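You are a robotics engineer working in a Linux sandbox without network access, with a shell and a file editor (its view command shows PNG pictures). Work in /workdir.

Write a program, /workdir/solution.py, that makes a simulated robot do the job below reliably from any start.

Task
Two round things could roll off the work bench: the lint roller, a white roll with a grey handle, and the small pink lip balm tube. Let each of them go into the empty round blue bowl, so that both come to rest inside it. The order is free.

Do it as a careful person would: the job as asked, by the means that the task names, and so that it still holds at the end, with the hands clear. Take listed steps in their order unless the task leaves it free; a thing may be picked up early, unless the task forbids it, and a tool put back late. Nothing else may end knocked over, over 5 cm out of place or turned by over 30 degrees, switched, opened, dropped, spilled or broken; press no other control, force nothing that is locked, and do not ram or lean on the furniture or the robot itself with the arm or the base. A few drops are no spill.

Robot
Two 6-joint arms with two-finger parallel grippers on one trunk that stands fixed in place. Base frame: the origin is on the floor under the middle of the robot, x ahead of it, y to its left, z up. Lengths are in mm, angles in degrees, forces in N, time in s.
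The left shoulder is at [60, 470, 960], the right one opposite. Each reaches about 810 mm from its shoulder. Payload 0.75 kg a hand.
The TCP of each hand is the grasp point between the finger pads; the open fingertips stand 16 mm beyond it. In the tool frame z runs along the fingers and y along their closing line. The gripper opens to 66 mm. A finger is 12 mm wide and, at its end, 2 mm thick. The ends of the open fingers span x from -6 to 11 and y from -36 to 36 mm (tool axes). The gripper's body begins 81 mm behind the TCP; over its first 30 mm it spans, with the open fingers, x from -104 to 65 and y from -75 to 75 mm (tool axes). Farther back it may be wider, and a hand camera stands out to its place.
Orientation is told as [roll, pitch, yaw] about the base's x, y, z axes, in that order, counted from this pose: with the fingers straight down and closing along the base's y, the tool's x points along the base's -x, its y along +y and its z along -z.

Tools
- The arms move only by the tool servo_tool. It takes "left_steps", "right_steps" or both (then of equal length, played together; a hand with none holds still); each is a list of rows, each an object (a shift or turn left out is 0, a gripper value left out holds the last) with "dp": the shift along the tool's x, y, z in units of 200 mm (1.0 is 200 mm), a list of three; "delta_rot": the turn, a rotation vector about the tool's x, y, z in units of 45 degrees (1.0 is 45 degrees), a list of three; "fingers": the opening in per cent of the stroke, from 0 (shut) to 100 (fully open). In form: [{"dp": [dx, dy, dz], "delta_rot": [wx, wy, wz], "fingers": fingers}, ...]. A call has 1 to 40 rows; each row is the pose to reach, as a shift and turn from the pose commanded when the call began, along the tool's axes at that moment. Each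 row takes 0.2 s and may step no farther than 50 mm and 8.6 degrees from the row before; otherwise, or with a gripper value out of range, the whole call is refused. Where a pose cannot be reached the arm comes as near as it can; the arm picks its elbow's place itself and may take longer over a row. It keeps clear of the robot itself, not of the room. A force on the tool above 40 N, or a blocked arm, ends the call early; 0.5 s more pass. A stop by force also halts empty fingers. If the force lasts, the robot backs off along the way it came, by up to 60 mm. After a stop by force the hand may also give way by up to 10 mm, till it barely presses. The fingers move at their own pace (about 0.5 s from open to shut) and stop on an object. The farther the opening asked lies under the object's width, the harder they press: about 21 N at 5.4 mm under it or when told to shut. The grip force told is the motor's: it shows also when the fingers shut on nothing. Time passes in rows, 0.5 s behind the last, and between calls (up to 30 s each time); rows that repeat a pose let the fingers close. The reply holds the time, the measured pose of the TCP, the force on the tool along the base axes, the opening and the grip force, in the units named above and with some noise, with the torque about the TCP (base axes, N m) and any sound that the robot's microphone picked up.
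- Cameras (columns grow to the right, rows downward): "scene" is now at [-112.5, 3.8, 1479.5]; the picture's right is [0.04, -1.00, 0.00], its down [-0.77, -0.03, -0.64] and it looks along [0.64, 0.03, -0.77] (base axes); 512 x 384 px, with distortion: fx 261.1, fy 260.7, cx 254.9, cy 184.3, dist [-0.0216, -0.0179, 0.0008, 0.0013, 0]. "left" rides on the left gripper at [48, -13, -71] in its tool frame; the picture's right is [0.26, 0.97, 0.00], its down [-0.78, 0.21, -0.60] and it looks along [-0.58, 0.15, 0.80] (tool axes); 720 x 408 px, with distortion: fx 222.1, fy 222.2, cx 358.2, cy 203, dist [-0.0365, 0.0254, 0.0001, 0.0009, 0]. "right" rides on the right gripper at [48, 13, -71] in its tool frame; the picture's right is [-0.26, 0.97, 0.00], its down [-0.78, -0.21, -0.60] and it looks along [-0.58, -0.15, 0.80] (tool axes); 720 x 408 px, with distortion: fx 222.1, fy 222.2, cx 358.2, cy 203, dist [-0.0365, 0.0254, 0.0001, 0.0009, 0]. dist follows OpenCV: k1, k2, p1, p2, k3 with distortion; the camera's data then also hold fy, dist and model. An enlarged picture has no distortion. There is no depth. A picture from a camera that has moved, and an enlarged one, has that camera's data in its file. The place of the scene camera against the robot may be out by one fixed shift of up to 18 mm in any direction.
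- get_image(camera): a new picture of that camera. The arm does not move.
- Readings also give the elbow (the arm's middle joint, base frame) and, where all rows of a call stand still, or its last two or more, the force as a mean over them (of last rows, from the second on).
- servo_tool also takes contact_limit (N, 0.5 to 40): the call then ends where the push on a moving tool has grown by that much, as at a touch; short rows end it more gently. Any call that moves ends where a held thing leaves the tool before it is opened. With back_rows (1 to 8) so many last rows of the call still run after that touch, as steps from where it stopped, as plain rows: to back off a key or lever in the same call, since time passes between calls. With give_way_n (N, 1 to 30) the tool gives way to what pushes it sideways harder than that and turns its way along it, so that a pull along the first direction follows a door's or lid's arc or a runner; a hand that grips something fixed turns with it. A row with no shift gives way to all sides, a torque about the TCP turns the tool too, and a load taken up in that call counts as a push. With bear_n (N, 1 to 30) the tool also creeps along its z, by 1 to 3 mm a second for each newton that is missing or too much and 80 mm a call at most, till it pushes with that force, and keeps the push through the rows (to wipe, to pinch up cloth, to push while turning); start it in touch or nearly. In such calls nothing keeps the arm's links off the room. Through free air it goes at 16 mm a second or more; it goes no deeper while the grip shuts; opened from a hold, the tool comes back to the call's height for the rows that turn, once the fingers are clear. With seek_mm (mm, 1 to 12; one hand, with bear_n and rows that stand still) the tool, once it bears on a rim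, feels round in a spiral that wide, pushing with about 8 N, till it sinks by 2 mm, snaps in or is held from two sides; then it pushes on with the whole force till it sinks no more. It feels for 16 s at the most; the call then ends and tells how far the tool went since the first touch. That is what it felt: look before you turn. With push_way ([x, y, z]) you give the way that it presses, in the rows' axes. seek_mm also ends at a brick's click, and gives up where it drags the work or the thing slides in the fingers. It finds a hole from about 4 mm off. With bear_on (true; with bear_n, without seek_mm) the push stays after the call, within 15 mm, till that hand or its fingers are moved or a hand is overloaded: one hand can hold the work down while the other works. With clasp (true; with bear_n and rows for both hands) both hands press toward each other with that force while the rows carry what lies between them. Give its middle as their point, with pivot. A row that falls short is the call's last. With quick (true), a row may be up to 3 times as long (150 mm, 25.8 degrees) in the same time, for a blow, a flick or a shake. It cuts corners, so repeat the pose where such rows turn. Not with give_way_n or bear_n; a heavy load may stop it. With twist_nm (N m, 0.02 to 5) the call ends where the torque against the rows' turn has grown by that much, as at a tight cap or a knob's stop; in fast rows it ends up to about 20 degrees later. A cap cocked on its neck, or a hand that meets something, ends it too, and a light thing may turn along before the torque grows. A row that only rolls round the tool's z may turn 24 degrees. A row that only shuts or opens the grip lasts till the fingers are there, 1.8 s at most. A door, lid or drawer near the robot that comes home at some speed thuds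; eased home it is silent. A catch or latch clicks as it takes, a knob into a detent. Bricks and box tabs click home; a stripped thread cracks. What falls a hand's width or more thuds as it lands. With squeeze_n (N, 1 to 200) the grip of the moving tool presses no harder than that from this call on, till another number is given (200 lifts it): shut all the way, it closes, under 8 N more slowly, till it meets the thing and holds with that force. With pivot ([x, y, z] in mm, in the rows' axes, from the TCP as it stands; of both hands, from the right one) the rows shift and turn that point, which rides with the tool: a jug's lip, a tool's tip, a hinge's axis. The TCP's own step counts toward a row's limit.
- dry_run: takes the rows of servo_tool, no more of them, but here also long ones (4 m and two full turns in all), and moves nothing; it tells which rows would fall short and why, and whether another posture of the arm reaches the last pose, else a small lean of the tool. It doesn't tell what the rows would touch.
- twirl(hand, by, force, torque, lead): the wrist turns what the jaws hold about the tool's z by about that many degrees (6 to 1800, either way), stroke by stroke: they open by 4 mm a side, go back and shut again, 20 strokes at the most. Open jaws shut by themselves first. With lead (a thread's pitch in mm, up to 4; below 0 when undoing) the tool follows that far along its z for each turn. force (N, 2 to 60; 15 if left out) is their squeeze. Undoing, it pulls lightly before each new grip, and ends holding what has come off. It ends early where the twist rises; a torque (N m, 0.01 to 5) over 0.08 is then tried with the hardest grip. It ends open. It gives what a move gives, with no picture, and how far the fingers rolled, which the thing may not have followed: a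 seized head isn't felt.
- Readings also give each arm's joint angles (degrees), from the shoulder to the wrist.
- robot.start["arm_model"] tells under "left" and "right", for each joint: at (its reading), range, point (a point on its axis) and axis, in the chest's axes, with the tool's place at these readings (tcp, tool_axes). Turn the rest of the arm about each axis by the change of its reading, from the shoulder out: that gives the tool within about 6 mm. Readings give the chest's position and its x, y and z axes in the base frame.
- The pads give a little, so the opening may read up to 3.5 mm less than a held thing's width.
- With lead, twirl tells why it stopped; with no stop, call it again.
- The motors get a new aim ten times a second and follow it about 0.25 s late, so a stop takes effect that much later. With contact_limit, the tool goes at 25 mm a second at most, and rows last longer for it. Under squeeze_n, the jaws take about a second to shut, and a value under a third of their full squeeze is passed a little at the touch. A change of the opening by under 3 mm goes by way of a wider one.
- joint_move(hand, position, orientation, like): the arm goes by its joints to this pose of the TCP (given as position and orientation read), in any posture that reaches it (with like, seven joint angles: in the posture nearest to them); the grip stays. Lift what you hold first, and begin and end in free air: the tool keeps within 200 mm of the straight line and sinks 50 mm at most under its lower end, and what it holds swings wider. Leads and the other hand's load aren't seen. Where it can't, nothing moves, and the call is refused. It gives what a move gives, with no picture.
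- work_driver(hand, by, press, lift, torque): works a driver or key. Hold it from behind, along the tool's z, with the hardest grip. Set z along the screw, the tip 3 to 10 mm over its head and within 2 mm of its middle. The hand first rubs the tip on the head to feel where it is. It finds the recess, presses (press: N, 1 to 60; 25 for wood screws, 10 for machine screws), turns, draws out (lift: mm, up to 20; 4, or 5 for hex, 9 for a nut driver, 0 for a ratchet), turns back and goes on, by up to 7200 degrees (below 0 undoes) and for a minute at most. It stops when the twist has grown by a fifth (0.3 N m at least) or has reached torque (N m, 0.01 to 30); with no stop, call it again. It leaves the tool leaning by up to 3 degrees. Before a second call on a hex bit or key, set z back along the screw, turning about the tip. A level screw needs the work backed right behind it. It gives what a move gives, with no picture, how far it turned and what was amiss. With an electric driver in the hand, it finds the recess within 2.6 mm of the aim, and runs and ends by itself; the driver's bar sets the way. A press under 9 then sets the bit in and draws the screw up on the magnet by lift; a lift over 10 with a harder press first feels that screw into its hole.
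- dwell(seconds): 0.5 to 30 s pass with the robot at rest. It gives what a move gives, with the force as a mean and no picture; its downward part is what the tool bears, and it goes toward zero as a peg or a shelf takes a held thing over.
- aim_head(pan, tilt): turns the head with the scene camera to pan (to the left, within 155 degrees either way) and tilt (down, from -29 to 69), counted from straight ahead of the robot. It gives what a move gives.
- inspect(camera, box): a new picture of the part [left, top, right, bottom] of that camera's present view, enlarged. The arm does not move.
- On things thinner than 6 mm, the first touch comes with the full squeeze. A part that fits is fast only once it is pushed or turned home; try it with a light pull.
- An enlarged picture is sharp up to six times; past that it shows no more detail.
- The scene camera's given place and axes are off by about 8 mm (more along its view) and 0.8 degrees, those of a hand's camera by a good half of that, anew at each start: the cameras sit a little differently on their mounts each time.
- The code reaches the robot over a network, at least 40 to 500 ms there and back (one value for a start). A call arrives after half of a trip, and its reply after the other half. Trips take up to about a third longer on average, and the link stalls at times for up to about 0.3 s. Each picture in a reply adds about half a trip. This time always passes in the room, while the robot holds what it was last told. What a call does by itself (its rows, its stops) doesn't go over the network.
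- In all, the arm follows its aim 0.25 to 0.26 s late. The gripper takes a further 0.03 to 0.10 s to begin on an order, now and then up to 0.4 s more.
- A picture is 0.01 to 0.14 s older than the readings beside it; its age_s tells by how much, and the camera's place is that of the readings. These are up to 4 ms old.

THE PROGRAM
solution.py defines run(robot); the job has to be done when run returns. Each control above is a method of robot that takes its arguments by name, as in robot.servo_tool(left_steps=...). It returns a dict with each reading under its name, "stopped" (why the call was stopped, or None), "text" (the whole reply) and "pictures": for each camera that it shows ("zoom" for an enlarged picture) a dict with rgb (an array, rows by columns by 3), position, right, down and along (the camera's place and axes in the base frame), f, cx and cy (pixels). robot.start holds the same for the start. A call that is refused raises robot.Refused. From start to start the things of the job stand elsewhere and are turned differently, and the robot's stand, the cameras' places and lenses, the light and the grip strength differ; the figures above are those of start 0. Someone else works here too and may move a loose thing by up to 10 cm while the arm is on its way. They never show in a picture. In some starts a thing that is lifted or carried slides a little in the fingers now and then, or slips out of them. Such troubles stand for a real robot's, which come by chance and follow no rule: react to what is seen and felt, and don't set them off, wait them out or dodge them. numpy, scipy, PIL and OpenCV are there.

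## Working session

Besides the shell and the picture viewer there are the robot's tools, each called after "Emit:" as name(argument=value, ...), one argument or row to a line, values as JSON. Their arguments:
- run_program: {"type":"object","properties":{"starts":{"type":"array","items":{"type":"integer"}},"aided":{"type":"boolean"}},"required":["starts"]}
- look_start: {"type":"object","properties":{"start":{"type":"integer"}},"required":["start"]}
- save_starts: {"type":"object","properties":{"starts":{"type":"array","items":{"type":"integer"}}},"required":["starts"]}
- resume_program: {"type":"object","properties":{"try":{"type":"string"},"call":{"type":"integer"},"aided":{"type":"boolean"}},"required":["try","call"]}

Start 0 reads:
time_s: 0.0
left_position: [339.3, 102.5, 1037.2]
left_orientation: [0.7, 0.6, -0.1]
left_contact_force: [-0.9, 0.6, 0.6]
left_moment: [-0.04, -0.01, -0.03]
left_finger_gap: 66.1
left_gripper_force: 0.1
left_joint angles: [52.8, 21.5, 0.0, 64.8, 0.0, 94.7, 52.6]
left_elbow: [159.8, 338.2, 1216.9]
right_position: [267.6, -111.8, 1098.0]
right_orientation: [-0.6, 0.3, 0.1]
right_contact_force: [-0.1, -1.0, 0.2]
right_moment: [0.07, -0.06, 0.0]
right_finger_gap: 66.1
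right_gripper_force: 0.1
right_joint angles: [59.9, 12.2, 0.0, 66.8, 0.0, 101.7, 59.7]
right_elbow: [121.0, -365.1, 1241.1]
chest position: [0.1, -0.2, 959.9]
chest axes: [[1.0, 0.0, 0.0], [0.0, 1.0, 0.0], [0.0, 0.0, 1.0]]
head pan, tilt: [2.3, 50.5]
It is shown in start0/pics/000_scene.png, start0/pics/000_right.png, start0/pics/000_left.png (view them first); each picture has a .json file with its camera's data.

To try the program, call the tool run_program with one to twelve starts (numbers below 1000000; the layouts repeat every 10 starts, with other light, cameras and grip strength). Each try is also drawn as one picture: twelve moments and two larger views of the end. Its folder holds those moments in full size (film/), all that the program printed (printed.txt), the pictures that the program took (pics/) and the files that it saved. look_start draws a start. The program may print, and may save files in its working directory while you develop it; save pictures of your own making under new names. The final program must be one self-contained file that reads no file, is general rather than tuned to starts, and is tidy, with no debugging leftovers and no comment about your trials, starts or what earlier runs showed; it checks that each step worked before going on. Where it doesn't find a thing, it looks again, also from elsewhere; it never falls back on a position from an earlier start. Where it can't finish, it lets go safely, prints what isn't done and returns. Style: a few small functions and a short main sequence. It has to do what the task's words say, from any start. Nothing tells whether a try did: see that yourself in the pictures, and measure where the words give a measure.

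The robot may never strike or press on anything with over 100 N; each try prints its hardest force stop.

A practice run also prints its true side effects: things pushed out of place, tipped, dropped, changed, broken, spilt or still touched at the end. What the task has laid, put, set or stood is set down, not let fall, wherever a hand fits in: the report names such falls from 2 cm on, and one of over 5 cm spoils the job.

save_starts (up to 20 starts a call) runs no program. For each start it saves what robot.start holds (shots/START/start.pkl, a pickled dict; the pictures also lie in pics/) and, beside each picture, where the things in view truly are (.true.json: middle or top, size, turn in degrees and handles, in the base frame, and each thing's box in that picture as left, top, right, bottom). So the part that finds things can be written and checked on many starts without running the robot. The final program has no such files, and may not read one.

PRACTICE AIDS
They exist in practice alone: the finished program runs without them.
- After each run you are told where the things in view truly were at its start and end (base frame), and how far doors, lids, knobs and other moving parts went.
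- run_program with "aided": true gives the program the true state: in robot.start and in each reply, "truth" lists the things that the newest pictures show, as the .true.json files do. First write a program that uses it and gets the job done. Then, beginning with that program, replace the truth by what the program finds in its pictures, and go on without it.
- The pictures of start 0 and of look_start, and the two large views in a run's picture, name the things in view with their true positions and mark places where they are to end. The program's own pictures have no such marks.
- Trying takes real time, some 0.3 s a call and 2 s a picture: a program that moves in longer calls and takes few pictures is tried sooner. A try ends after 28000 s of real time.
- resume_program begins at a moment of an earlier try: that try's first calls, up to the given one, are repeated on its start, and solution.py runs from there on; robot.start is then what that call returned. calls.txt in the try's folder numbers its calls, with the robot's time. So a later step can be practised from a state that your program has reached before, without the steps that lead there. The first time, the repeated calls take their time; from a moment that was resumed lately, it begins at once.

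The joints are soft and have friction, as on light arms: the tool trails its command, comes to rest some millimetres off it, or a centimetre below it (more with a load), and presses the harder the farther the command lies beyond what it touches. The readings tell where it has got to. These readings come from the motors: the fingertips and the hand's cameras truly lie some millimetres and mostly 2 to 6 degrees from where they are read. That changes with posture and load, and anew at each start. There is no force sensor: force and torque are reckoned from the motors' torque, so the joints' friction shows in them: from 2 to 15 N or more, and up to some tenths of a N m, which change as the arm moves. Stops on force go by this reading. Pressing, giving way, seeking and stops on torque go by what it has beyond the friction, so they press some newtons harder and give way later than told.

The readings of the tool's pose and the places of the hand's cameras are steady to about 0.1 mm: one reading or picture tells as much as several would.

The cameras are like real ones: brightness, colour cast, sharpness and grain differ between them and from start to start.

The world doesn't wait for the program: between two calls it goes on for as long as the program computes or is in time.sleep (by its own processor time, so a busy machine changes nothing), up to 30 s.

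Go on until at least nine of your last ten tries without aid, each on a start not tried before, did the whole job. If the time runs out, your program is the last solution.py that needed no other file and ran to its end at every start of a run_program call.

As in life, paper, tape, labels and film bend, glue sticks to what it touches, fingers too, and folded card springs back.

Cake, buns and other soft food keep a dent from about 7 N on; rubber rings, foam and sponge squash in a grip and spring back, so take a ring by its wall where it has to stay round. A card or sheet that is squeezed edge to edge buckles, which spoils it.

```bash
cd /workdir; ls -laR . | head -50; cat start0/pics/*.json
```

```text
.:
total 16
drwxr-xr-x  4 agent agent 4096 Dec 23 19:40 .
drwxr-xr-x 22 root  root  4096 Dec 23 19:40 ..
drwxr-xr-x  2 agent agent 4096 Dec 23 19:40 pics
drwxr-xr-x  3 agent agent 4096 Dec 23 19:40 start0

./pics:
total 8
drwxr-xr-x 2 agent agent 4096 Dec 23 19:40 .
drwxr-xr-x 4 agent agent 4096 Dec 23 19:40 ..

./start0:
total 12
drwxr-xr-x 3 agent agent 4096 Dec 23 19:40 .
drwxr-xr-x 4 agent agent 4096 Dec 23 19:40 ..
drwxr-xr-x 2 agent agent 4096 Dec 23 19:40 pics

./start0/pics:
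total 920
drwxr-xr-x 2 agent agent   4096 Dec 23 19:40 .
drwxr-xr-x 3 agent agent   4096 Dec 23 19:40 ..
-rw-r--r-- 1 agent agent    271 Jan  1  1970 000_left.json
-rw-r--r-- 1 agent agent 314901 Jan  1  1970 000_left.png
-rw-r--r-- 1 agent agent    275 Jan  1  1970 000_right.json
-rw-r--r-- 1 agent agent 359148 Jan  1  1970 000_right.png
-rw-r--r-- 1 agent agent    273 Jan  1  1970 000_scene.json
-rw-r--r-- 1 agent agent 243737 Jan  1  1970 000_scene.png
{"position": [291.7, 89.2, 1108.3], "right": [-0.2541, 0.967, 0.0156], "down": [0.7818, 0.1959, 0.5921], "along": [0.5695, 0.1627, -0.8057], "f": 222.1, "cx": 358.2, "cy": 203.0, "fy": 222.2, "dist": [-0.0365, 0.0254, 0.0001, 0.0009, 0], "model": "radial", "age_s": 0.02}{"position": [219.6, -98.6, 1168.9], "right": [0.2548, 0.9669, -0.0103], "down": [0.7794, -0.199, 0.5941], "along": [0.5723, -0.1594, -0.8043], "f": 222.1, "cx": 358.2, "cy": 203.0, "fy": 222.2, "dist": [-0.0365, 0.0254, 0.0001, 0.0009, 0], "model": "radial", "age_s": 0.021}{"position": [-112.5, 3.8, 1479.5], "right": [0.0396, -0.9992, 0.0], "down": [-0.771, -0.0306, -0.6361], "along": [0.6356, 0.0252, -0.7716], "f": 261.1, "cx": 254.9, "cy": 184.3, "fy": 260.7, "dist": [-0.0216, -0.0179, 0.0008, 0.0013, 0], "model": "radial", "age_s": 0.037}
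```

View /workdir/start0/pics/000_scene.png

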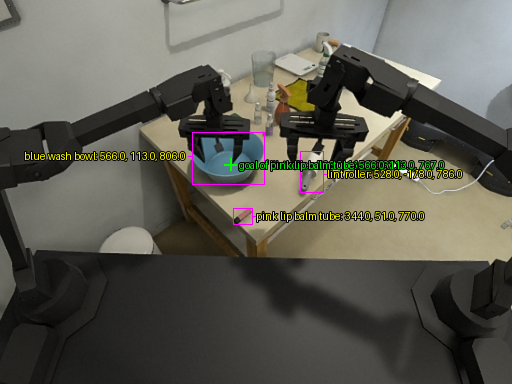

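View /workdir/start0/pics/000_right.png

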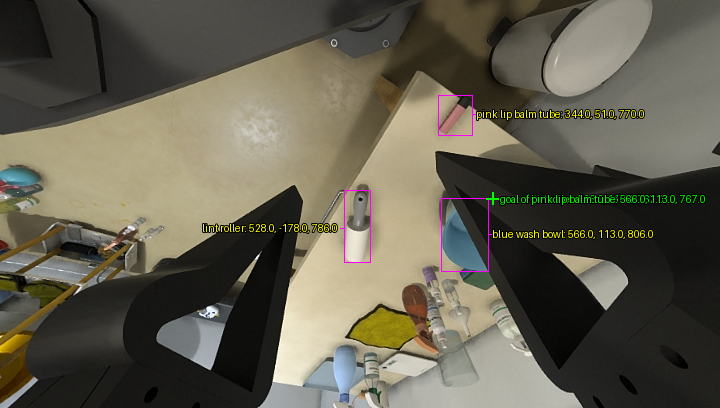

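View /workdir/start0/pics/000_left.png

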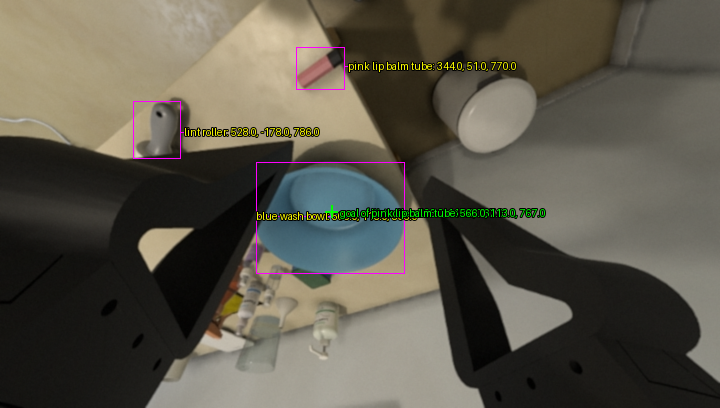

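Emit:
save_starts(
  starts=[0,1,2,3,4,5,6,7,8,9,10,11,12,13,14,15,16,17,18,19],
)

```text
shots/0: start.pkl, pics/000_scene.true.json, pics/000_right.true.json, pics/000_left.true.json
shots/1: start.pkl, pics/000_scene.true.json, pics/000_right.true.json, pics/000_left.true.json
shots/2: start.pkl, pics/000_scene.true.json, pics/000_right.true.json, pics/000_left.true.json
shots/3: start.pkl, pics/000_scene.true.json, pics/000_right.true.json, pics/000_left.true.json
shots/4: start.pkl, pics/000_scene.true.json, pics/000_right.true.json, pics/000_left.true.json
shots/5: start.pkl, pics/000_scene.true.json, pics/000_right.true.json, pics/000_left.true.json
shots/6: start.pkl, pics/000_scene.true.json, pics/000_right.true.json, pics/000_left.true.json
shots/7: start.pkl, pics/000_scene.true.json, pics/000_right.true.json, pics/000_left.true.json
shots/8: start.pkl, pics/000_scene.true.json, pics/000_right.true.json, pics/000_left.true.json
shots/9: start.pkl, pics/000_scene.true.json, pics/000_right.true.json, pics/000_left.true.json
shots/10: start.pkl, pics/000_scene.true.json, pics/000_right.true.json, pics/000_left.true.json
shots/11: start.pkl, pics/000_scene.true.json, pics/000_right.true.json, pics/000_left.true.json
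shots/12: start.pkl, pics/000_scene.true.json, pics/000_right.true.json, pics/000_left.true.json
shots/13: start.pkl, pics/000_scene.true.json, pics/000_right.true.json, pics/000_left.true.json
shots/14: start.pkl, pics/000_scene.true.json, pics/000_right.true.json, pics/000_left.true.json
shots/15: start.pkl, pics/000_scene.true.json, pics/000_right.true.json, pics/000_left.true.json
shots/16: start.pkl, pics/000_scene.true.json, pics/000_right.true.json, pics/000_left.true.json
shots/17: start.pkl, pics/000_scene.true.json, pics/000_right.true.json, pics/000_left.true.json
shots/18: start.pkl, pics/000_scene.true.json, pics/000_right.true.json, pics/000_left.true.json
shots/19: start.pkl, pics/000_scene.true.json, pics/000_right.true.json, pics/000_left.true.json
```

```bash
cd /workdir; ls -R shots | head -40; nproc; free -g; python3 -c "import cv2, scipy, numpy, sys; print(cv2.__version__, scipy.__version__, numpy.__version__, sys.version)"; pip list 2>/dev/null
```

```text
shots:
0
1
10
11
12
13
14
15
16
17
18
19
2
3
4
5
6
7
8
9

shots/0:
pics
start.pkl

shots/0/pics:
000_left.json
000_left.png
000_left.true.json
000_right.json
000_right.png
000_right.true.json
000_scene.json
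000_scene.png
000_scene.true.json

shots/1:
pics
start.pkl
2
               total        used        free      shared  buff/cache   available
Mem:               3           0           3           0           0           3
Swap:              0           0           0
4.12.0 1.16.1 2.3.5 3.13.15 (main, Aug  5 2026, 12:25:43) [GCC 15.3.0]
```

```bash
cd /workdir; cat shots/0/pics/*.true.json; python3 -c "
import pickle
s=pickle.load(open('shots/0/start.pkl','rb'))
for k,v in s.items():
    if k=='pictures':
        for c,p in v.items(): print(c,{a:(b if a!='rgb' else b.shape) for a,b in p.items()})
    else: print(k,repr(v))
"
python3 - <<'E'
import cv2, numpy as np
for g in range(2):
    ims=[cv2.resize(cv2.imread(f'/workdir/shots/{i}/pics/000_scene.png')[0:300,60:460],None,fx=1.6,fy=1.6,interpolation=cv2.INTER_CUBIC) for i in range(g*6,g*6+6)]
    cv2.imwrite(f'/workdir/pics/sheet{g}.png',np.vstack([np.hstack(ims[:3]),np.hstack(ims[3:])]))
E
```

```text
{"time_s": 0.0, "things": [{"name": "lint roller", "centre": [528.0, -178.0, 786.0], "size": [182.0, 51.0, 51.0], "yaw": -20.0, "tilt": 0, "foot_top_z": [760.0, 811.0], "handles": [[483.0, -162.0, 786.0]], "box": [133, 101, 180, 158]}, {"name": "blue wash bowl", "centre": [566.0, 113.0, 806.0], "size": [252.0, 246.0, 93.0], "yaw": -135.0, "tilt": 0, "foot_top_z": [760.0, 853.0], "box": [256, 162, 404, 273]}, {"name": "pink lip balm tube", "centre": [344.0, 51.0, 770.0], "size": [20.0, 20.0, 66.0], "yaw": -135.0, "tilt": 90, "foot_top_z": [756.0, 783.0], "box": [296, 47, 344, 89]}]}{"time_s": 0.0, "things": [{"name": "lint roller", "centre": [528.0, -178.0, 786.0], "size": [182.0, 51.0, 51.0], "yaw": -20.0, "tilt": 0, "foot_top_z": [760.0, 811.0], "handles": [[483.0, -162.0, 786.0]], "box": [344, 190, 370, 262]}, {"name":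 "blue wash bowl", "centre": [566.0, 113.0, 806.0], "size": [252.0, 246.0, 93.0], "yaw": -135.0, "tilt": 0, "foot_top_z": [760.0, 853.0], "box": [441, 198, 488, 271]}, {"name": "pink lip balm tube", "centre": [344.0, 51.0, 770.0], "size": [20.0, 20.0, 66.0], "yaw": -135.0, "tilt": 90, "foot_top_z": [756.0, 783.0], "box": [438, 95, 472, 135]}]}{"time_s": 0.0, "things": [{"name": "lint roller", "centre": [528.0, -178.0, 786.0], "size": [182.0, 51.0, 51.0], "yaw": -20.0, "tilt": 0, "foot_top_z": [760.0, 811.0], "handles": [[483.0, -162.0, 786.0]], "box": [300, 151, 323, 192]}, {"name": "blue wash bowl", "centre": [566.0, 113.0, 806.0], "size": [252.0, 246.0, 93.0], "yaw": -135.0, "tilt": 0, "foot_top_z": [760.0, 853.0], "box": [192, 132, 264, 184]}, {"name": "pink lip balm tube", "centre": [344.0, 51.0, 770.0], "size": [20.0, 20.0, 66.0], "yaw": -135.0, "tilt": 90, "foot_top_z": [756.0, 783.0], "box": [233, 208, 252, 224]}]}stopped None
text 'time_s: 0.0\nleft_position: [339.3, 102.5, 1037.2]\nleft_orientation: [0.7, 0.6, -0.1]\nleft_contact_force: [-0.9, 0.6, 0.6]\nleft_moment: [-0.04, -0.01, -0.03]\nleft_finger_gap: 66.1\nleft_gripper_force: 0.1\nleft_joint angles: [52.8, 21.5, 0.0, 64.8, 0.0, 94.7, 52.6]\nleft_elbow: [159.8, 338.2, 1216.9]\nright_position: [267.6, -111.8, 1098.0]\nright_orientation: [-0.6, 0.3, 0.1]\nright_contact_force: [-0.1, -1.0, 0.2]\nright_moment: [0.07, -0.06, 0.0]\nright_finger_gap: 66.1\nright_gripper_force: 0.1\nright_joint angles: [59.9, 12.2, 0.0, 66.8, 0.0, 101.7, 59.7]\nright_elbow: [121.0, -365.1, 1241.1]\nchest position: [0.1, -0.2, 959.9]\nchest axes: [[1.0, 0.0, 0.0], [0.0, 1.0, 0.0], [0.0, 0.0, 1.0]]\nhead pan, tilt: [2.3, 50.5]'
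time_s 0.0
left_position [339.3, 102.5, 1037.2]
left_orientation [0.7, 0.6, -0.1]
left_contact_force [-0.9, 0.6, 0.6]
left_moment [-0.04, -0.01, -0.03]
left_finger_gap 66.1
left_gripper_force 0.1
left_joint angles [52.8, 21.5, 0.0, 64.8, 0.0, 94.7, 52.6]
left_elbow [159.8, 338.2, 1216.9]
right_position [267.6, -111.8, 1098.0]
right_orientation [-0.6, 0.3, 0.1]
right_contact_force [-0.1, -1.0, 0.2]
right_moment [0.07, -0.06, 0.0]
right_finger_gap 66.1
right_gripper_force 0.1
right_joint angles [59.9, 12.2, 0.0, 66.8, 0.0, 101.7, 59.7]
right_elbow [121.0, -365.1, 1241.1]
chest position [0.1, -0.2, 959.9]
chest axes [[1.0, 0.0, 0.0], [0.0, 1.0, 0.0], [0.0, 0.0, 1.0]]
head pan, tilt [2.3, 50.5]
scene {'position': array([-112.5,    3.8, 1479.5]), 'right': array([ 0.0396, -0.9992,  0.    ]), 'down': array([-0.771 , -0.0306, -0.6361]), 'along': array([ 0.6356,  0.0252, -0.7716]), 'f': 261.1, 'cx': 254.9, 'cy': 184.3, 'fy': 260.7, 'dist': array([-0.0216, -0.0179,  0.0008,  0.0013,  0.    ]), 'model': 'radial', 'age_s': 0.037, 'rgb': (384, 512, 3)}
right {'position': array([ 219.6,  -98.6, 1168.9]), 'right': array([ 0.2548,  0.9669, -0.0103]), 'down': array([ 0.7794, -0.199 ,  0.5941]), 'along': array([ 0.5723, -0.1594, -0.8043]), 'f': 222.1, 'cx': 358.2, 'cy': 203.0, 'fy': 222.2, 'dist': array([-0.0365,  0.0254,  0.0001,  0.0009,  0.    ]), 'model': 'radial', 'age_s': 0.021, 'rgb': (408, 720, 3)}
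left {'position': array([ 291.7,   89.2, 1108.3]), 'right': array([-0.2541,  0.967 ,  0.0156]), 'down': array([0.7818, 0.1959, 0.5921]), 'along': array([ 0.5695,  0.1627, -0.8057]), 'f': 222.1, 'cx': 358.2, 'cy': 203.0, 'fy': 222.2, 'dist': array([-0.0365,  0.0254,  0.0001,  0.0009,  0.    ]), 'model': 'radial', 'age_s': 0.02, 'rgb': (408, 720, 3)}
arm_model {'left': {'at': [52.77, 21.48, 0.0, 64.81, 0.04, 94.66, 52.65], 'range': [[-175.0, 175.0], [-104.0, 70.0], [0.0, 0.0], [2.0, 178.0], [-175.0, 175.0], [-105.0, 126.0], [-175.0, 175.0]], 'point': [[60.0, 470.0, -48.0], [60.0, 470.0, 0.0], [60.0, 470.0, 0.0], [160.0, 338.4, 257.4], [280.7, 179.5, 270.3], [341.1, 100.1, 276.8], [340.0, 101.4, 172.0]], 'axis': [[0.0, 0.0, -1.0], [0.7962, 0.605, 0.0], [0.0, 0.0, 0.0], [0.7962, 0.605, 0.0], [-0.6038, 0.7945, -0.0647], [0.7962, 0.605, -0.0006], [0.0105, -0.0128, 0.9999]], 'slides': [False, False, False, False, False, False, False], 'tcp': [339.1, 102.6, 77.1], 'tool_axes': [[-1.0, 0.0013, 0.0097], [0.0014, 0.9999, 0.0128], [-0.0097, 0.0128, -0.9999]]}, 'right': {'at': [59.9, 12.24, 0.0, 66.76, 0.04, 101.7, 59.75], 'range': [[-175.0, 175.0], [-104.0, 70.0], [0.0, 0.0], [2.0, 178.0], [-175.0, 175.0], [-105.0, 126.0], [-175.0, 175.0]], 'point': [[60.0, -470.0, -48.1], [60.0, -470.0, 0.0], [60.0, -470.0, 0.0], [121.1, -364.6, 280.6], [219.6, -194.8, 318.7], [268.8, -109.9, 337.8], [268.1, -110.9, 233.1]], 'axis': [[0.0, 0.0, 1.0], [-0.8651, 0.5015, 0.0], [0.0, 0.0, 0.0], [-0.8651, 0.5015, 0.0], [0.4923, 0.8492, 0.1908], [-0.8652, 0.5014, 0.0008], [-0.0067, -0.0101, -0.9999]], 'slides': [False, False, False, False, False, False, False], 'tcp': [267.5, -111.9, 138.1], 'tool_axes': [[-1.0, -0.0019, 0.006], [-0.002, 0.9999, -0.0101], [-0.0059, -0.0101, -0.9999]]}}
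```

View /workdir/pics/sheet0.png

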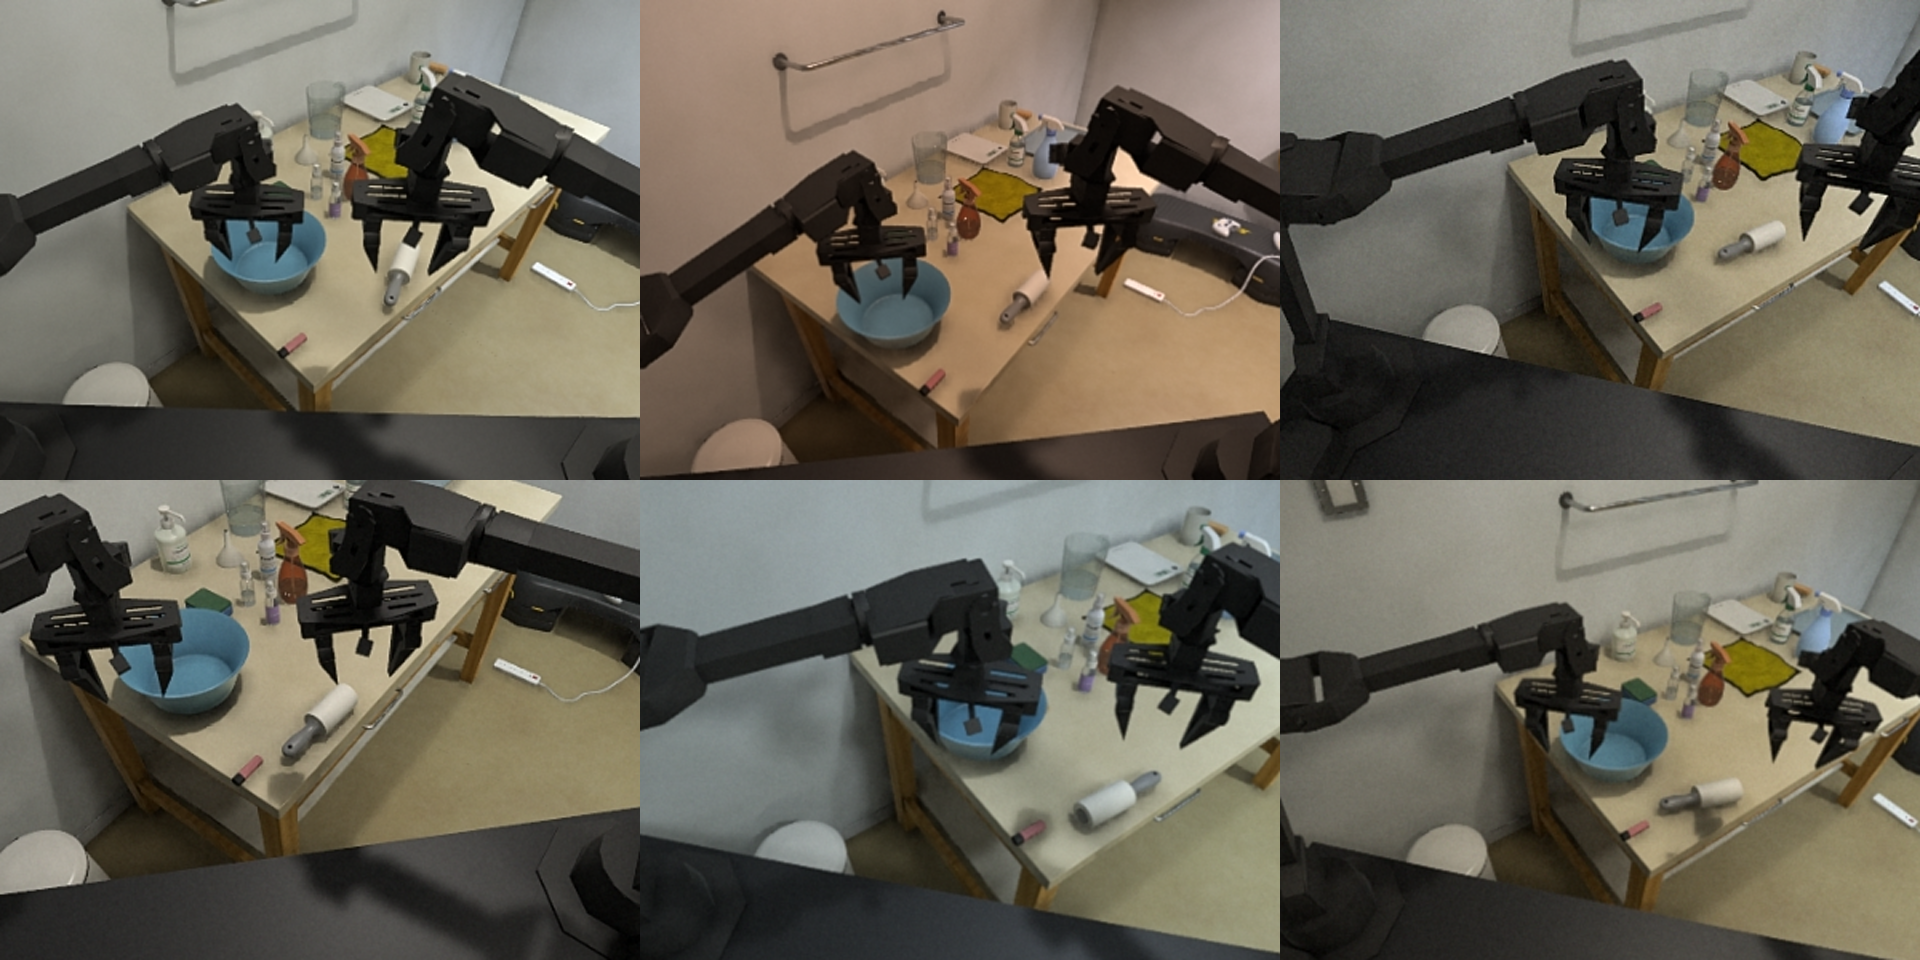

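View /workdir/pics/sheet1.png

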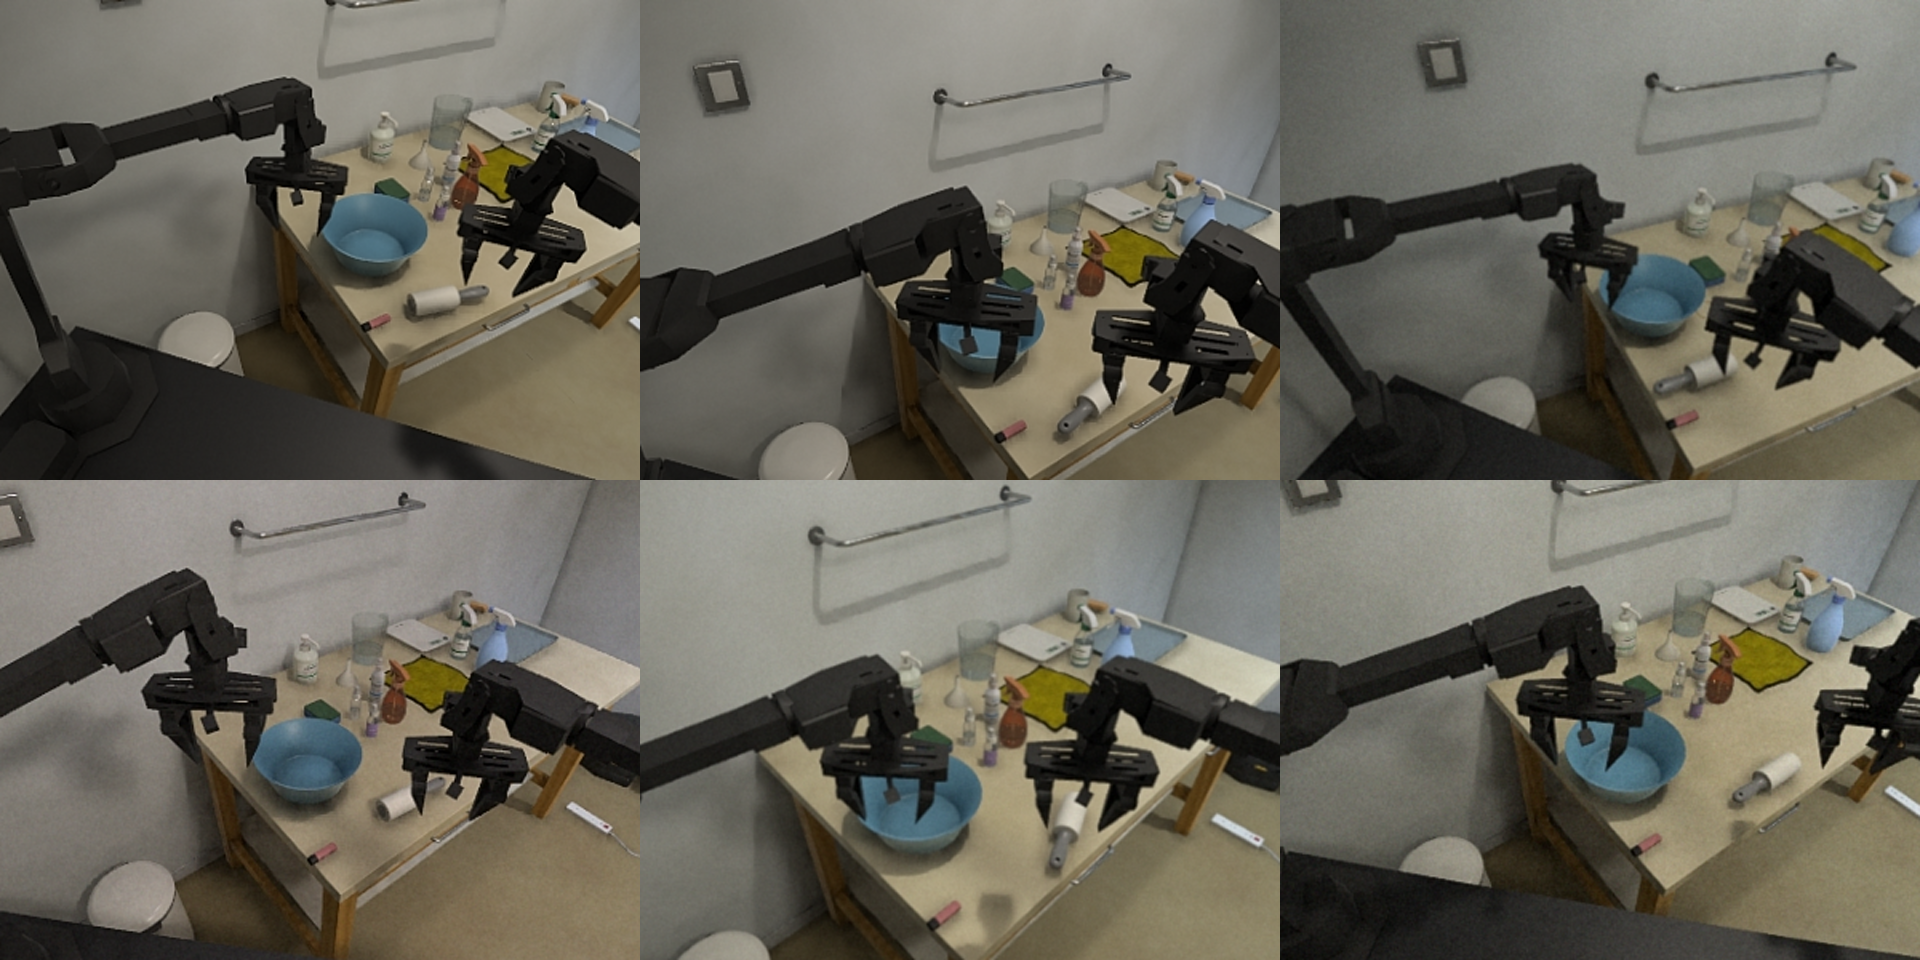

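```bash
cd /workdir; python3 - <<'E'
import json,pickle
for i in range(20):
    T={}
    for c in ('scene','left','right'):
        for t in json.load(open(f'shots/{i}/pics/000_{c}.true.json'))['things']: T[t['name']]=t
    s=pickle.load(open(f'shots/{i}/start.pkl','rb'))
    print(i,s['left_position'],s['left_orientation'],s['right_position'],s['right_orientation'],s['head pan, tilt'],s['pictures']['scene']['position'],s['pictures']['scene']['f'],s['pictures']['left']['f'],s['chest position'])
    for n,t in T.items(): print('    ',n,t['centre'],t['size'],t['yaw'],t['tilt'],t['foot_top_z'],t.get('handles'))
E
```

```text
0 [339.3, 102.5, 1037.2] [0.7, 0.6, -0.1] [267.6, -111.8, 1098.0] [-0.6, 0.3, 0.1] [2.3, 50.5] [-112.5    3.8 1479.5] 261.1 222.1 [0.1, -0.2, 959.9]
     lint roller [528.0, -178.0, 786.0] [182.0, 51.0, 51.0] -20.0 0 [760.0, 811.0] [[483.0, -162.0, 786.0]]
     blue wash bowl [566.0, 113.0, 806.0] [252.0, 246.0, 93.0] -135.0 0 [760.0, 853.0] None
     pink lip balm tube [344.0, 51.0, 770.0] [20.0, 20.0, 66.0] -135.0 90 [756.0, 783.0] None
1 [350.7, 51.8, 1037.0] [0.6, 0.4, -0.1] [283.0, -213.2, 1123.9] [-0.5, 0.3, 0.1] [-6.2, 45.4] [-106.6  -10.9 1488.1] 247.4 222.1 [0.2, 0.1, 960.0]
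     lint roller [542.0, -255.0, 786.0] [182.0, 51.0, 51.0] -44.0 0 [760.0, 811.0] [[508.0, -222.0, 786.0]]
     blue wash bowl [528.0, 49.0, 806.0] [252.0, 246.0, 93.0] 147.0 0 [760.0, 853.0] None
     pink lip balm tube [344.0, -19.0, 770.0] [20.0, 20.0, 66.0] -135.0 90 [756.0, 783.0] None
2 [275.9, 90.2, 1080.2] [0.7, 0.4, -0.1] [301.7, -185.9, 1120.7] [-0.3, 0.3, 0.1] [12.2, 53.0] [-117.8   19.3 1475.4] 248.8 222.1 [-0.2, -0.1, 960.2]
     lint roller [629.0, -192.0, 786.0] [182.0, 51.0, 51.0] -48.0 0 [760.0, 811.0] [[598.0, -157.0, 786.0]]
     blue wash bowl [601.0, 78.0, 806.0] [252.0, 246.0, 93.0] -135.0 0 [760.0, 853.0] None
     pink lip balm tube [380.0, 16.0, 770.0] [20.0, 20.0, 66.0] -135.0 90 [756.0, 783.0] None
3 [329.1, 132.4, 1039.0] [0.5, 0.3, 0.0] [319.1, -152.7, 1039.1] [-0.3, 0.5, 0.2] [-8.0, 55.1] [-119.6  -12.3 1472.1] 296.9 222.1 [-0.1, -0.1, 959.9]
     lint roller [457.0, -120.0, 786.0] [182.0, 51.0, 51.0] -47.0 0 [760.0, 811.0] [[424.0, -85.0, 786.0]]
     blue wash bowl [619.0, 113.0, 806.0] [252.0, 246.0, 93.0] -135.0 0 [760.0, 853.0] None
     pink lip balm tube [380.0, 16.0, 770.0] [20.0, 20.0, 66.0] -135.0 90 [756.0, 783.0] None
4 [275.2, 92.2, 1060.9] [0.7, 0.4, 0.0] [328.2, -133.5, 1061.2] [-0.6, 0.4, 0.1] [11.2, 50.8] [-114.6   18.3 1478.9] 294.7 222.1 [0.1, 0.0, 959.9]
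     lint roller [447.0, -175.0, 786.0] [182.0, 51.0, 51.0] 131.0 0 [760.0, 811.0] [[478.0, -211.0, 786.0]]
     blue wash bowl [581.0, 105.0, 806.0] [252.0, 246.0, 93.0] -124.0 0 [760.0, 853.0] None
     pink lip balm tube [344.0, -19.0, 770.0] [20.0, 20.0, 66.0] -135.0 90 [756.0, 783.0] None
5 [327.5, 135.6, 1038.3] [0.6, 0.4, 0.0] [386.6, -215.8, 1038.7] [-0.4, 0.5, 0.1] [12.1, 47.6] [-110.9   20.6 1484.2] 256.9 222.1 [-0.1, 0.2, 960.1]
     lint roller [489.0, -112.0, 786.0] [182.0, 51.0, 51.0] -63.0 0 [760.0, 811.0] [[468.0, -69.0, 786.0]]
     blue wash bowl [591.0, 102.0, 806.0] [252.0, 246.0, 93.0] 118.0 0 [760.0, 853.0] None
     pink lip balm tube [380.0, 16.0, 770.0] [20.0, 20.0, 66.0] -135.0 90 [756.0, 783.0] None
6 [367.4, 199.9, 1038.3] [0.4, 0.5, -0.1] [336.7, -108.8, 1037.8] [-0.6, 0.4, 0.1] [17.7, 49.6] [-115.7   29.1 1480.9] 252.4 222.1 [0.0, 0.1, 959.9]
     lint roller [521.0, -90.0, 786.0] [182.0, 51.0, 51.0] 122.0 0 [760.0, 811.0] [[546.0, -130.0, 786.0]]
     blue wash bowl [636.0, 113.0, 806.0] [252.0, 246.0, 93.0] -135.0 0 [760.0, 853.0] None
     pink lip balm tube [415.0, 51.0, 770.0] [20.0, 20.0, 66.0] -135.0 90 [756.0, 783.0] None
7 [267.1, 114.6, 1101.1] [0.7, 0.4, 0.0] [270.8, -104.4, 1092.2] [-0.6, 0.4, 0.0] [13.6, 37.3] [-100.6   25.8 1503.1] 277.8 222.1 [0.0, -0.1, 960.2]
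     lint roller [503.0, -93.0, 786.0] [182.0, 51.0, 51.0] -35.0 0 [760.0, 811.0] [[464.0, -65.0, 786.0]]
     blue wash bowl [641.0, 141.0, 806.0] [252.0, 246.0, 93.0] -147.0 0 [760.0, 853.0] None
     pink lip balm tube [415.0, 51.0, 770.0] [20.0, 20.0, 66.0] -135.0 90 [756.0, 783.0] None
8 [340.9, 242.2, 1039.2] [0.3, 0.5, 0.0] [288.4, -30.4, 1037.6] [-0.7, 0.3, 0.0] [23.4, 42.5] [-111.4   41.4 1493.3] 252.1 222.1 [-0.1, 0.0, 959.9]
     lint roller [446.0, 54.0, 786.0] [182.0, 51.0, 51.0] -45.0 0 [760.0, 811.0] [[412.0, 88.0, 786.0]]
     blue wash bowl [615.0, 206.0, 806.0] [252.0, 246.0, 93.0] -53.0 0 [760.0, 853.0] None
     pink lip balm tube [344.0, 51.0, 770.0] [20.0, 20.0, 66.0] -135.0 90 [756.0, 783.0] None
9 [306.6, 178.3, 1121.3] [0.6, 0.3, 0.0] [329.2, -130.8, 1039.0] [-0.4, 0.4, 0.1] [7.5, 43.8] [-105.1   13.3 1491. ] 262.8 222.1 [0.1, -0.1, 960.0]
     lint roller [591.0, -137.0, 786.0] [182.0, 51.0, 51.0] 129.0 0 [760.0, 811.0] [[621.0, -174.0, 786.0]]
     blue wash bowl [636.0, 113.0, 806.0] [252.0, 246.0, 93.0] -135.0 0 [760.0, 853.0] None
     pink lip balm tube [415.0, 51.0, 770.0] [20.0, 20.0, 66.0] -135.0 90 [756.0, 783.0] None
10 [333.3, 120.1, 1037.5] [0.7, 0.5, -0.1] [330.6, -126.5, 1037.9] [-0.6, 0.4, 0.0] [1.6, 42.3] [-102.6    3.  1493.7] 297.1 222.1 [0.1, 0.0, 960.0]
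     lint roller [528.0, -178.0, 786.0] [182.0, 51.0, 51.0] -20.0 0 [760.0, 811.0] [[483.0, -162.0, 786.0]]
     blue wash bowl [566.0, 113.0, 806.0] [252.0, 246.0, 93.0] -135.0 0 [760.0, 853.0] None
     pink lip balm tube [344.0, 51.0, 770.0] [20.0, 20.0, 66.0] -135.0 90 [756.0, 783.0] None
11 [275.8, 90.3, 1069.7] [0.6, 0.3, 0.0] [363.4, -282.9, 1039.6] [-0.3, 0.4, 0.1] [9.5, 49.5] [-112.4   15.9 1481.2] 266.3 222.1 [-0.0, -0.1, 960.1]
     lint roller [542.0, -255.0, 786.0] [182.0, 51.0, 51.0] -44.0 0 [760.0, 811.0] [[508.0, -222.0, 786.0]]
     blue wash bowl [528.0, 49.0, 806.0] [252.0, 246.0, 93.0] 147.0 0 [760.0, 853.0] None
     pink lip balm tube [344.0, -19.0, 770.0] [20.0, 20.0, 66.0] -135.0 90 [756.0, 783.0] None
12 [280.8, 71.7, 1071.5] [0.7, 0.3, -0.1] [307.6, -736.3, 1025.5] [1.6, 1.4, -0.1] [-1.7, 51.6] [-113.9   -2.7 1477.7] 271.2 222.1 [-0.1, -0.1, 960.1]
     lint roller [629.0, -192.0, 786.0] [182.0, 51.0, 51.0] -48.0 0 [760.0, 811.0] [[598.0, -157.0, 786.0]]
     blue wash bowl [601.0, 78.0, 806.0] [252.0, 246.0, 93.0] -135.0 0 [760.0, 853.0] None
     pink lip balm tube [380.0, 16.0, 770.0] [20.0, 20.0, 66.0] -135.0 90 [756.0, 783.0] None
13 [276.1, 91.5, 1065.9] [0.6, 0.2, 0.0] [319.4, -151.4, 1059.8] [-0.3, 0.4, 0.1] [9.1, 53.7] [-117.8   14.3 1474.3] 294.8 222.1 [0.2, -0.1, 959.9]
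     lint roller [457.0, -120.0, 786.0] [182.0, 51.0, 51.0] -47.0 0 [760.0, 811.0] [[424.0, -85.0, 786.0]]
     blue wash bowl [619.0, 113.0, 806.0] [252.0, 246.0, 93.0] -135.0 0 [760.0, 853.0] None
     pink lip balm tube [380.0, 16.0, 770.0] [20.0, 20.0, 66.0] -135.0 90 [756.0, 783.0] None
14 [261.3, 125.9, 1100.9] [0.7, 0.4, -0.1] [315.7, -160.9, 1039.1] [-0.5, 0.4, 0.1] [-1.6, 45.0] [-105.6   -2.9 1488.9] 269.5 222.1 [0.0, 0.1, 960.1]
     lint roller [447.0, -175.0, 786.0] [182.0, 51.0, 51.0] 131.0 0 [760.0, 811.0] [[478.0, -211.0, 786.0]]
     blue wash bowl [581.0, 105.0, 806.0] [252.0, 246.0, 93.0] -124.0 0 [760.0, 853.0] None
     pink lip balm tube [344.0, -19.0, 770.0] [20.0, 20.0, 66.0] -135.0 90 [756.0, 783.0] None
15 [315.7, 161.4, 1061.4] [0.6, 0.4, 0.0] [262.1, -125.3, 1095.8] [-0.6, 0.3, 0.0] [3.2, 52.9] [-115.8    5.1 1475.6] 254.3 222.1 [-0.0, -0.1, 960.0]
     lint roller [489.0, -112.0, 786.0] [182.0, 51.0, 51.0] -63.0 0 [760.0, 811.0] [[468.0, -69.0, 786.0]]
     blue wash bowl [591.0, 102.0, 806.0] [252.0, 246.0, 93.0] 118.0 0 [760.0, 853.0] None
     pink lip balm tube [380.0, 16.0, 770.0] [20.0, 20.0, 66.0] -135.0 90 [756.0, 783.0] None
16 [329.9, 128.5, 1037.7] [0.5, 0.5, 0.0] [332.9, -120.4, 1038.2] [-0.5, 0.4, 0.1] [13.9, 54.6] [-120.7   21.4 1472.8] 250.9 222.1 [0.0, -0.1, 959.8]
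     lint roller [521.0, -90.0, 786.0] [182.0, 51.0, 51.0] 122.0 0 [760.0, 811.0] [[546.0, -130.0, 786.0]]
     blue wash bowl [636.0, 113.0, 806.0] [252.0, 246.0, 93.0] -135.0 0 [760.0, 853.0] None
     pink lip balm tube [415.0, 51.0, 770.0] [20.0, 20.0, 66.0] -135.0 90 [756.0, 783.0] None
17 [362.7, 209.2, 1038.7] [0.5, 0.5, 0.0] [267.6, -112.5, 1101.6] [-0.6, 0.4, 0.0] [-4.0, 48.8] [-110.4   -6.8 1482.4] 260.9 222.1 [0.0, 0.0, 960.0]
     lint roller [503.0, -93.0, 786.0] [182.0, 51.0, 51.0] -35.0 0 [760.0, 811.0] [[464.0, -65.0, 786.0]]
     blue wash bowl [641.0, 141.0, 806.0] [252.0, 246.0, 93.0] -147.0 0 [760.0, 853.0] None
     pink lip balm tube [415.0, 51.0, 770.0] [20.0, 20.0, 66.0] -135.0 90 [756.0, 783.0] None
18 [430.0, 298.1, 1038.8] [0.2, 0.6, -0.1] [343.6, -84.9, 1037.5] [-0.7, 0.5, 0.0] [-9.8, 46.9] [-109.3  -16.8 1485.5] 256.1 222.1 [-0.1, 0.0, 960.0]
     lint roller [446.0, 54.0, 786.0] [182.0, 51.0, 51.0] -45.0 0 [760.0, 811.0] [[412.0, 88.0, 786.0]]
     blue wash bowl [615.0, 206.0, 806.0] [252.0, 246.0, 93.0] -53.0 0 [760.0, 853.0] None
     pink lip balm tube [344.0, 51.0, 770.0] [20.0, 20.0, 66.0] -135.0 90 [756.0, 783.0] None
19 [320.1, 152.2, 1038.9] [0.5, 0.3, 0.0] [316.7, -158.0, 1038.9] [-0.5, 0.4, 0.1] [-5.2, 48.4] [-110.1   -8.8 1482.9] 246.1 222.1 [0.0, -0.0, 959.9]
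     lint roller [591.0, -137.0, 786.0] [182.0, 51.0, 51.0] 129.0 0 [760.0, 811.0] [[621.0, -174.0, 786.0]]
     blue wash bowl [636.0, 113.0, 806.0] [252.0, 246.0, 93.0] -135.0 0 [760.0, 853.0] None
     pink lip balm tube [415.0, 51.0, 770.0] [20.0, 20.0, 66.0] -135.0 90 [756.0, 783.0] None
```

Emit:
look_start(
  start=4,
)

```text
time_s: 0.0
left_position: [275.2, 92.2, 1060.9]
left_orientation: [0.7, 0.4, 0.0]
left_contact_force: [-0.1, 0.8, -0.3]
left_moment: [0.0, 0.02, 0.0]
left_finger_gap: 66.0
left_gripper_force: 0.1
left_joint angles: [60.3, 15.9, 0.0, 68.7, 0.0, 96.3, 60.2]
left_elbow: [129.0, 348.9, 1232.0]
right_position: [328.2, -133.5, 1061.2]
right_orientation: [-0.6, 0.4, 0.1]
right_contact_force: [0.1, 0.8, 0.4]
right_moment: [0.03, -0.03, 0.01]
right_finger_gap: 66.0
right_gripper_force: 0.1
right_joint angles: [51.5, 14.8, 0.0, 70.3, 0.0, 95.7, 51.3]
right_elbow: [144.1, -365.0, 1235.0]
chest position: [0.1, 0.0, 959.9]
chest axes: [[1.0, 0.0, 0.0], [0.0, 1.0, 0.0], [0.0, 0.0, 1.0]]
head pan, tilt: [11.2, 50.8]
pictures: runs/002_start4/pics/000_scene.png, runs/002_start4/pics/000_right.png, runs/002_start4/pics/000_left.png
```

```bash
cd /workdir; python3 - <<'E'
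import cv2, numpy as np
ims=[cv2.imread(f'/workdir/shots/{i}/pics/000_{c}.png') for i in (1,3,4,6) for c in ('left','right')]
cv2.imwrite('/workdir/pics/sheet2.png',np.vstack([np.hstack(ims[k:k+2]) for k in range(0,8,2)]))
E
```

```text
(no output)
```

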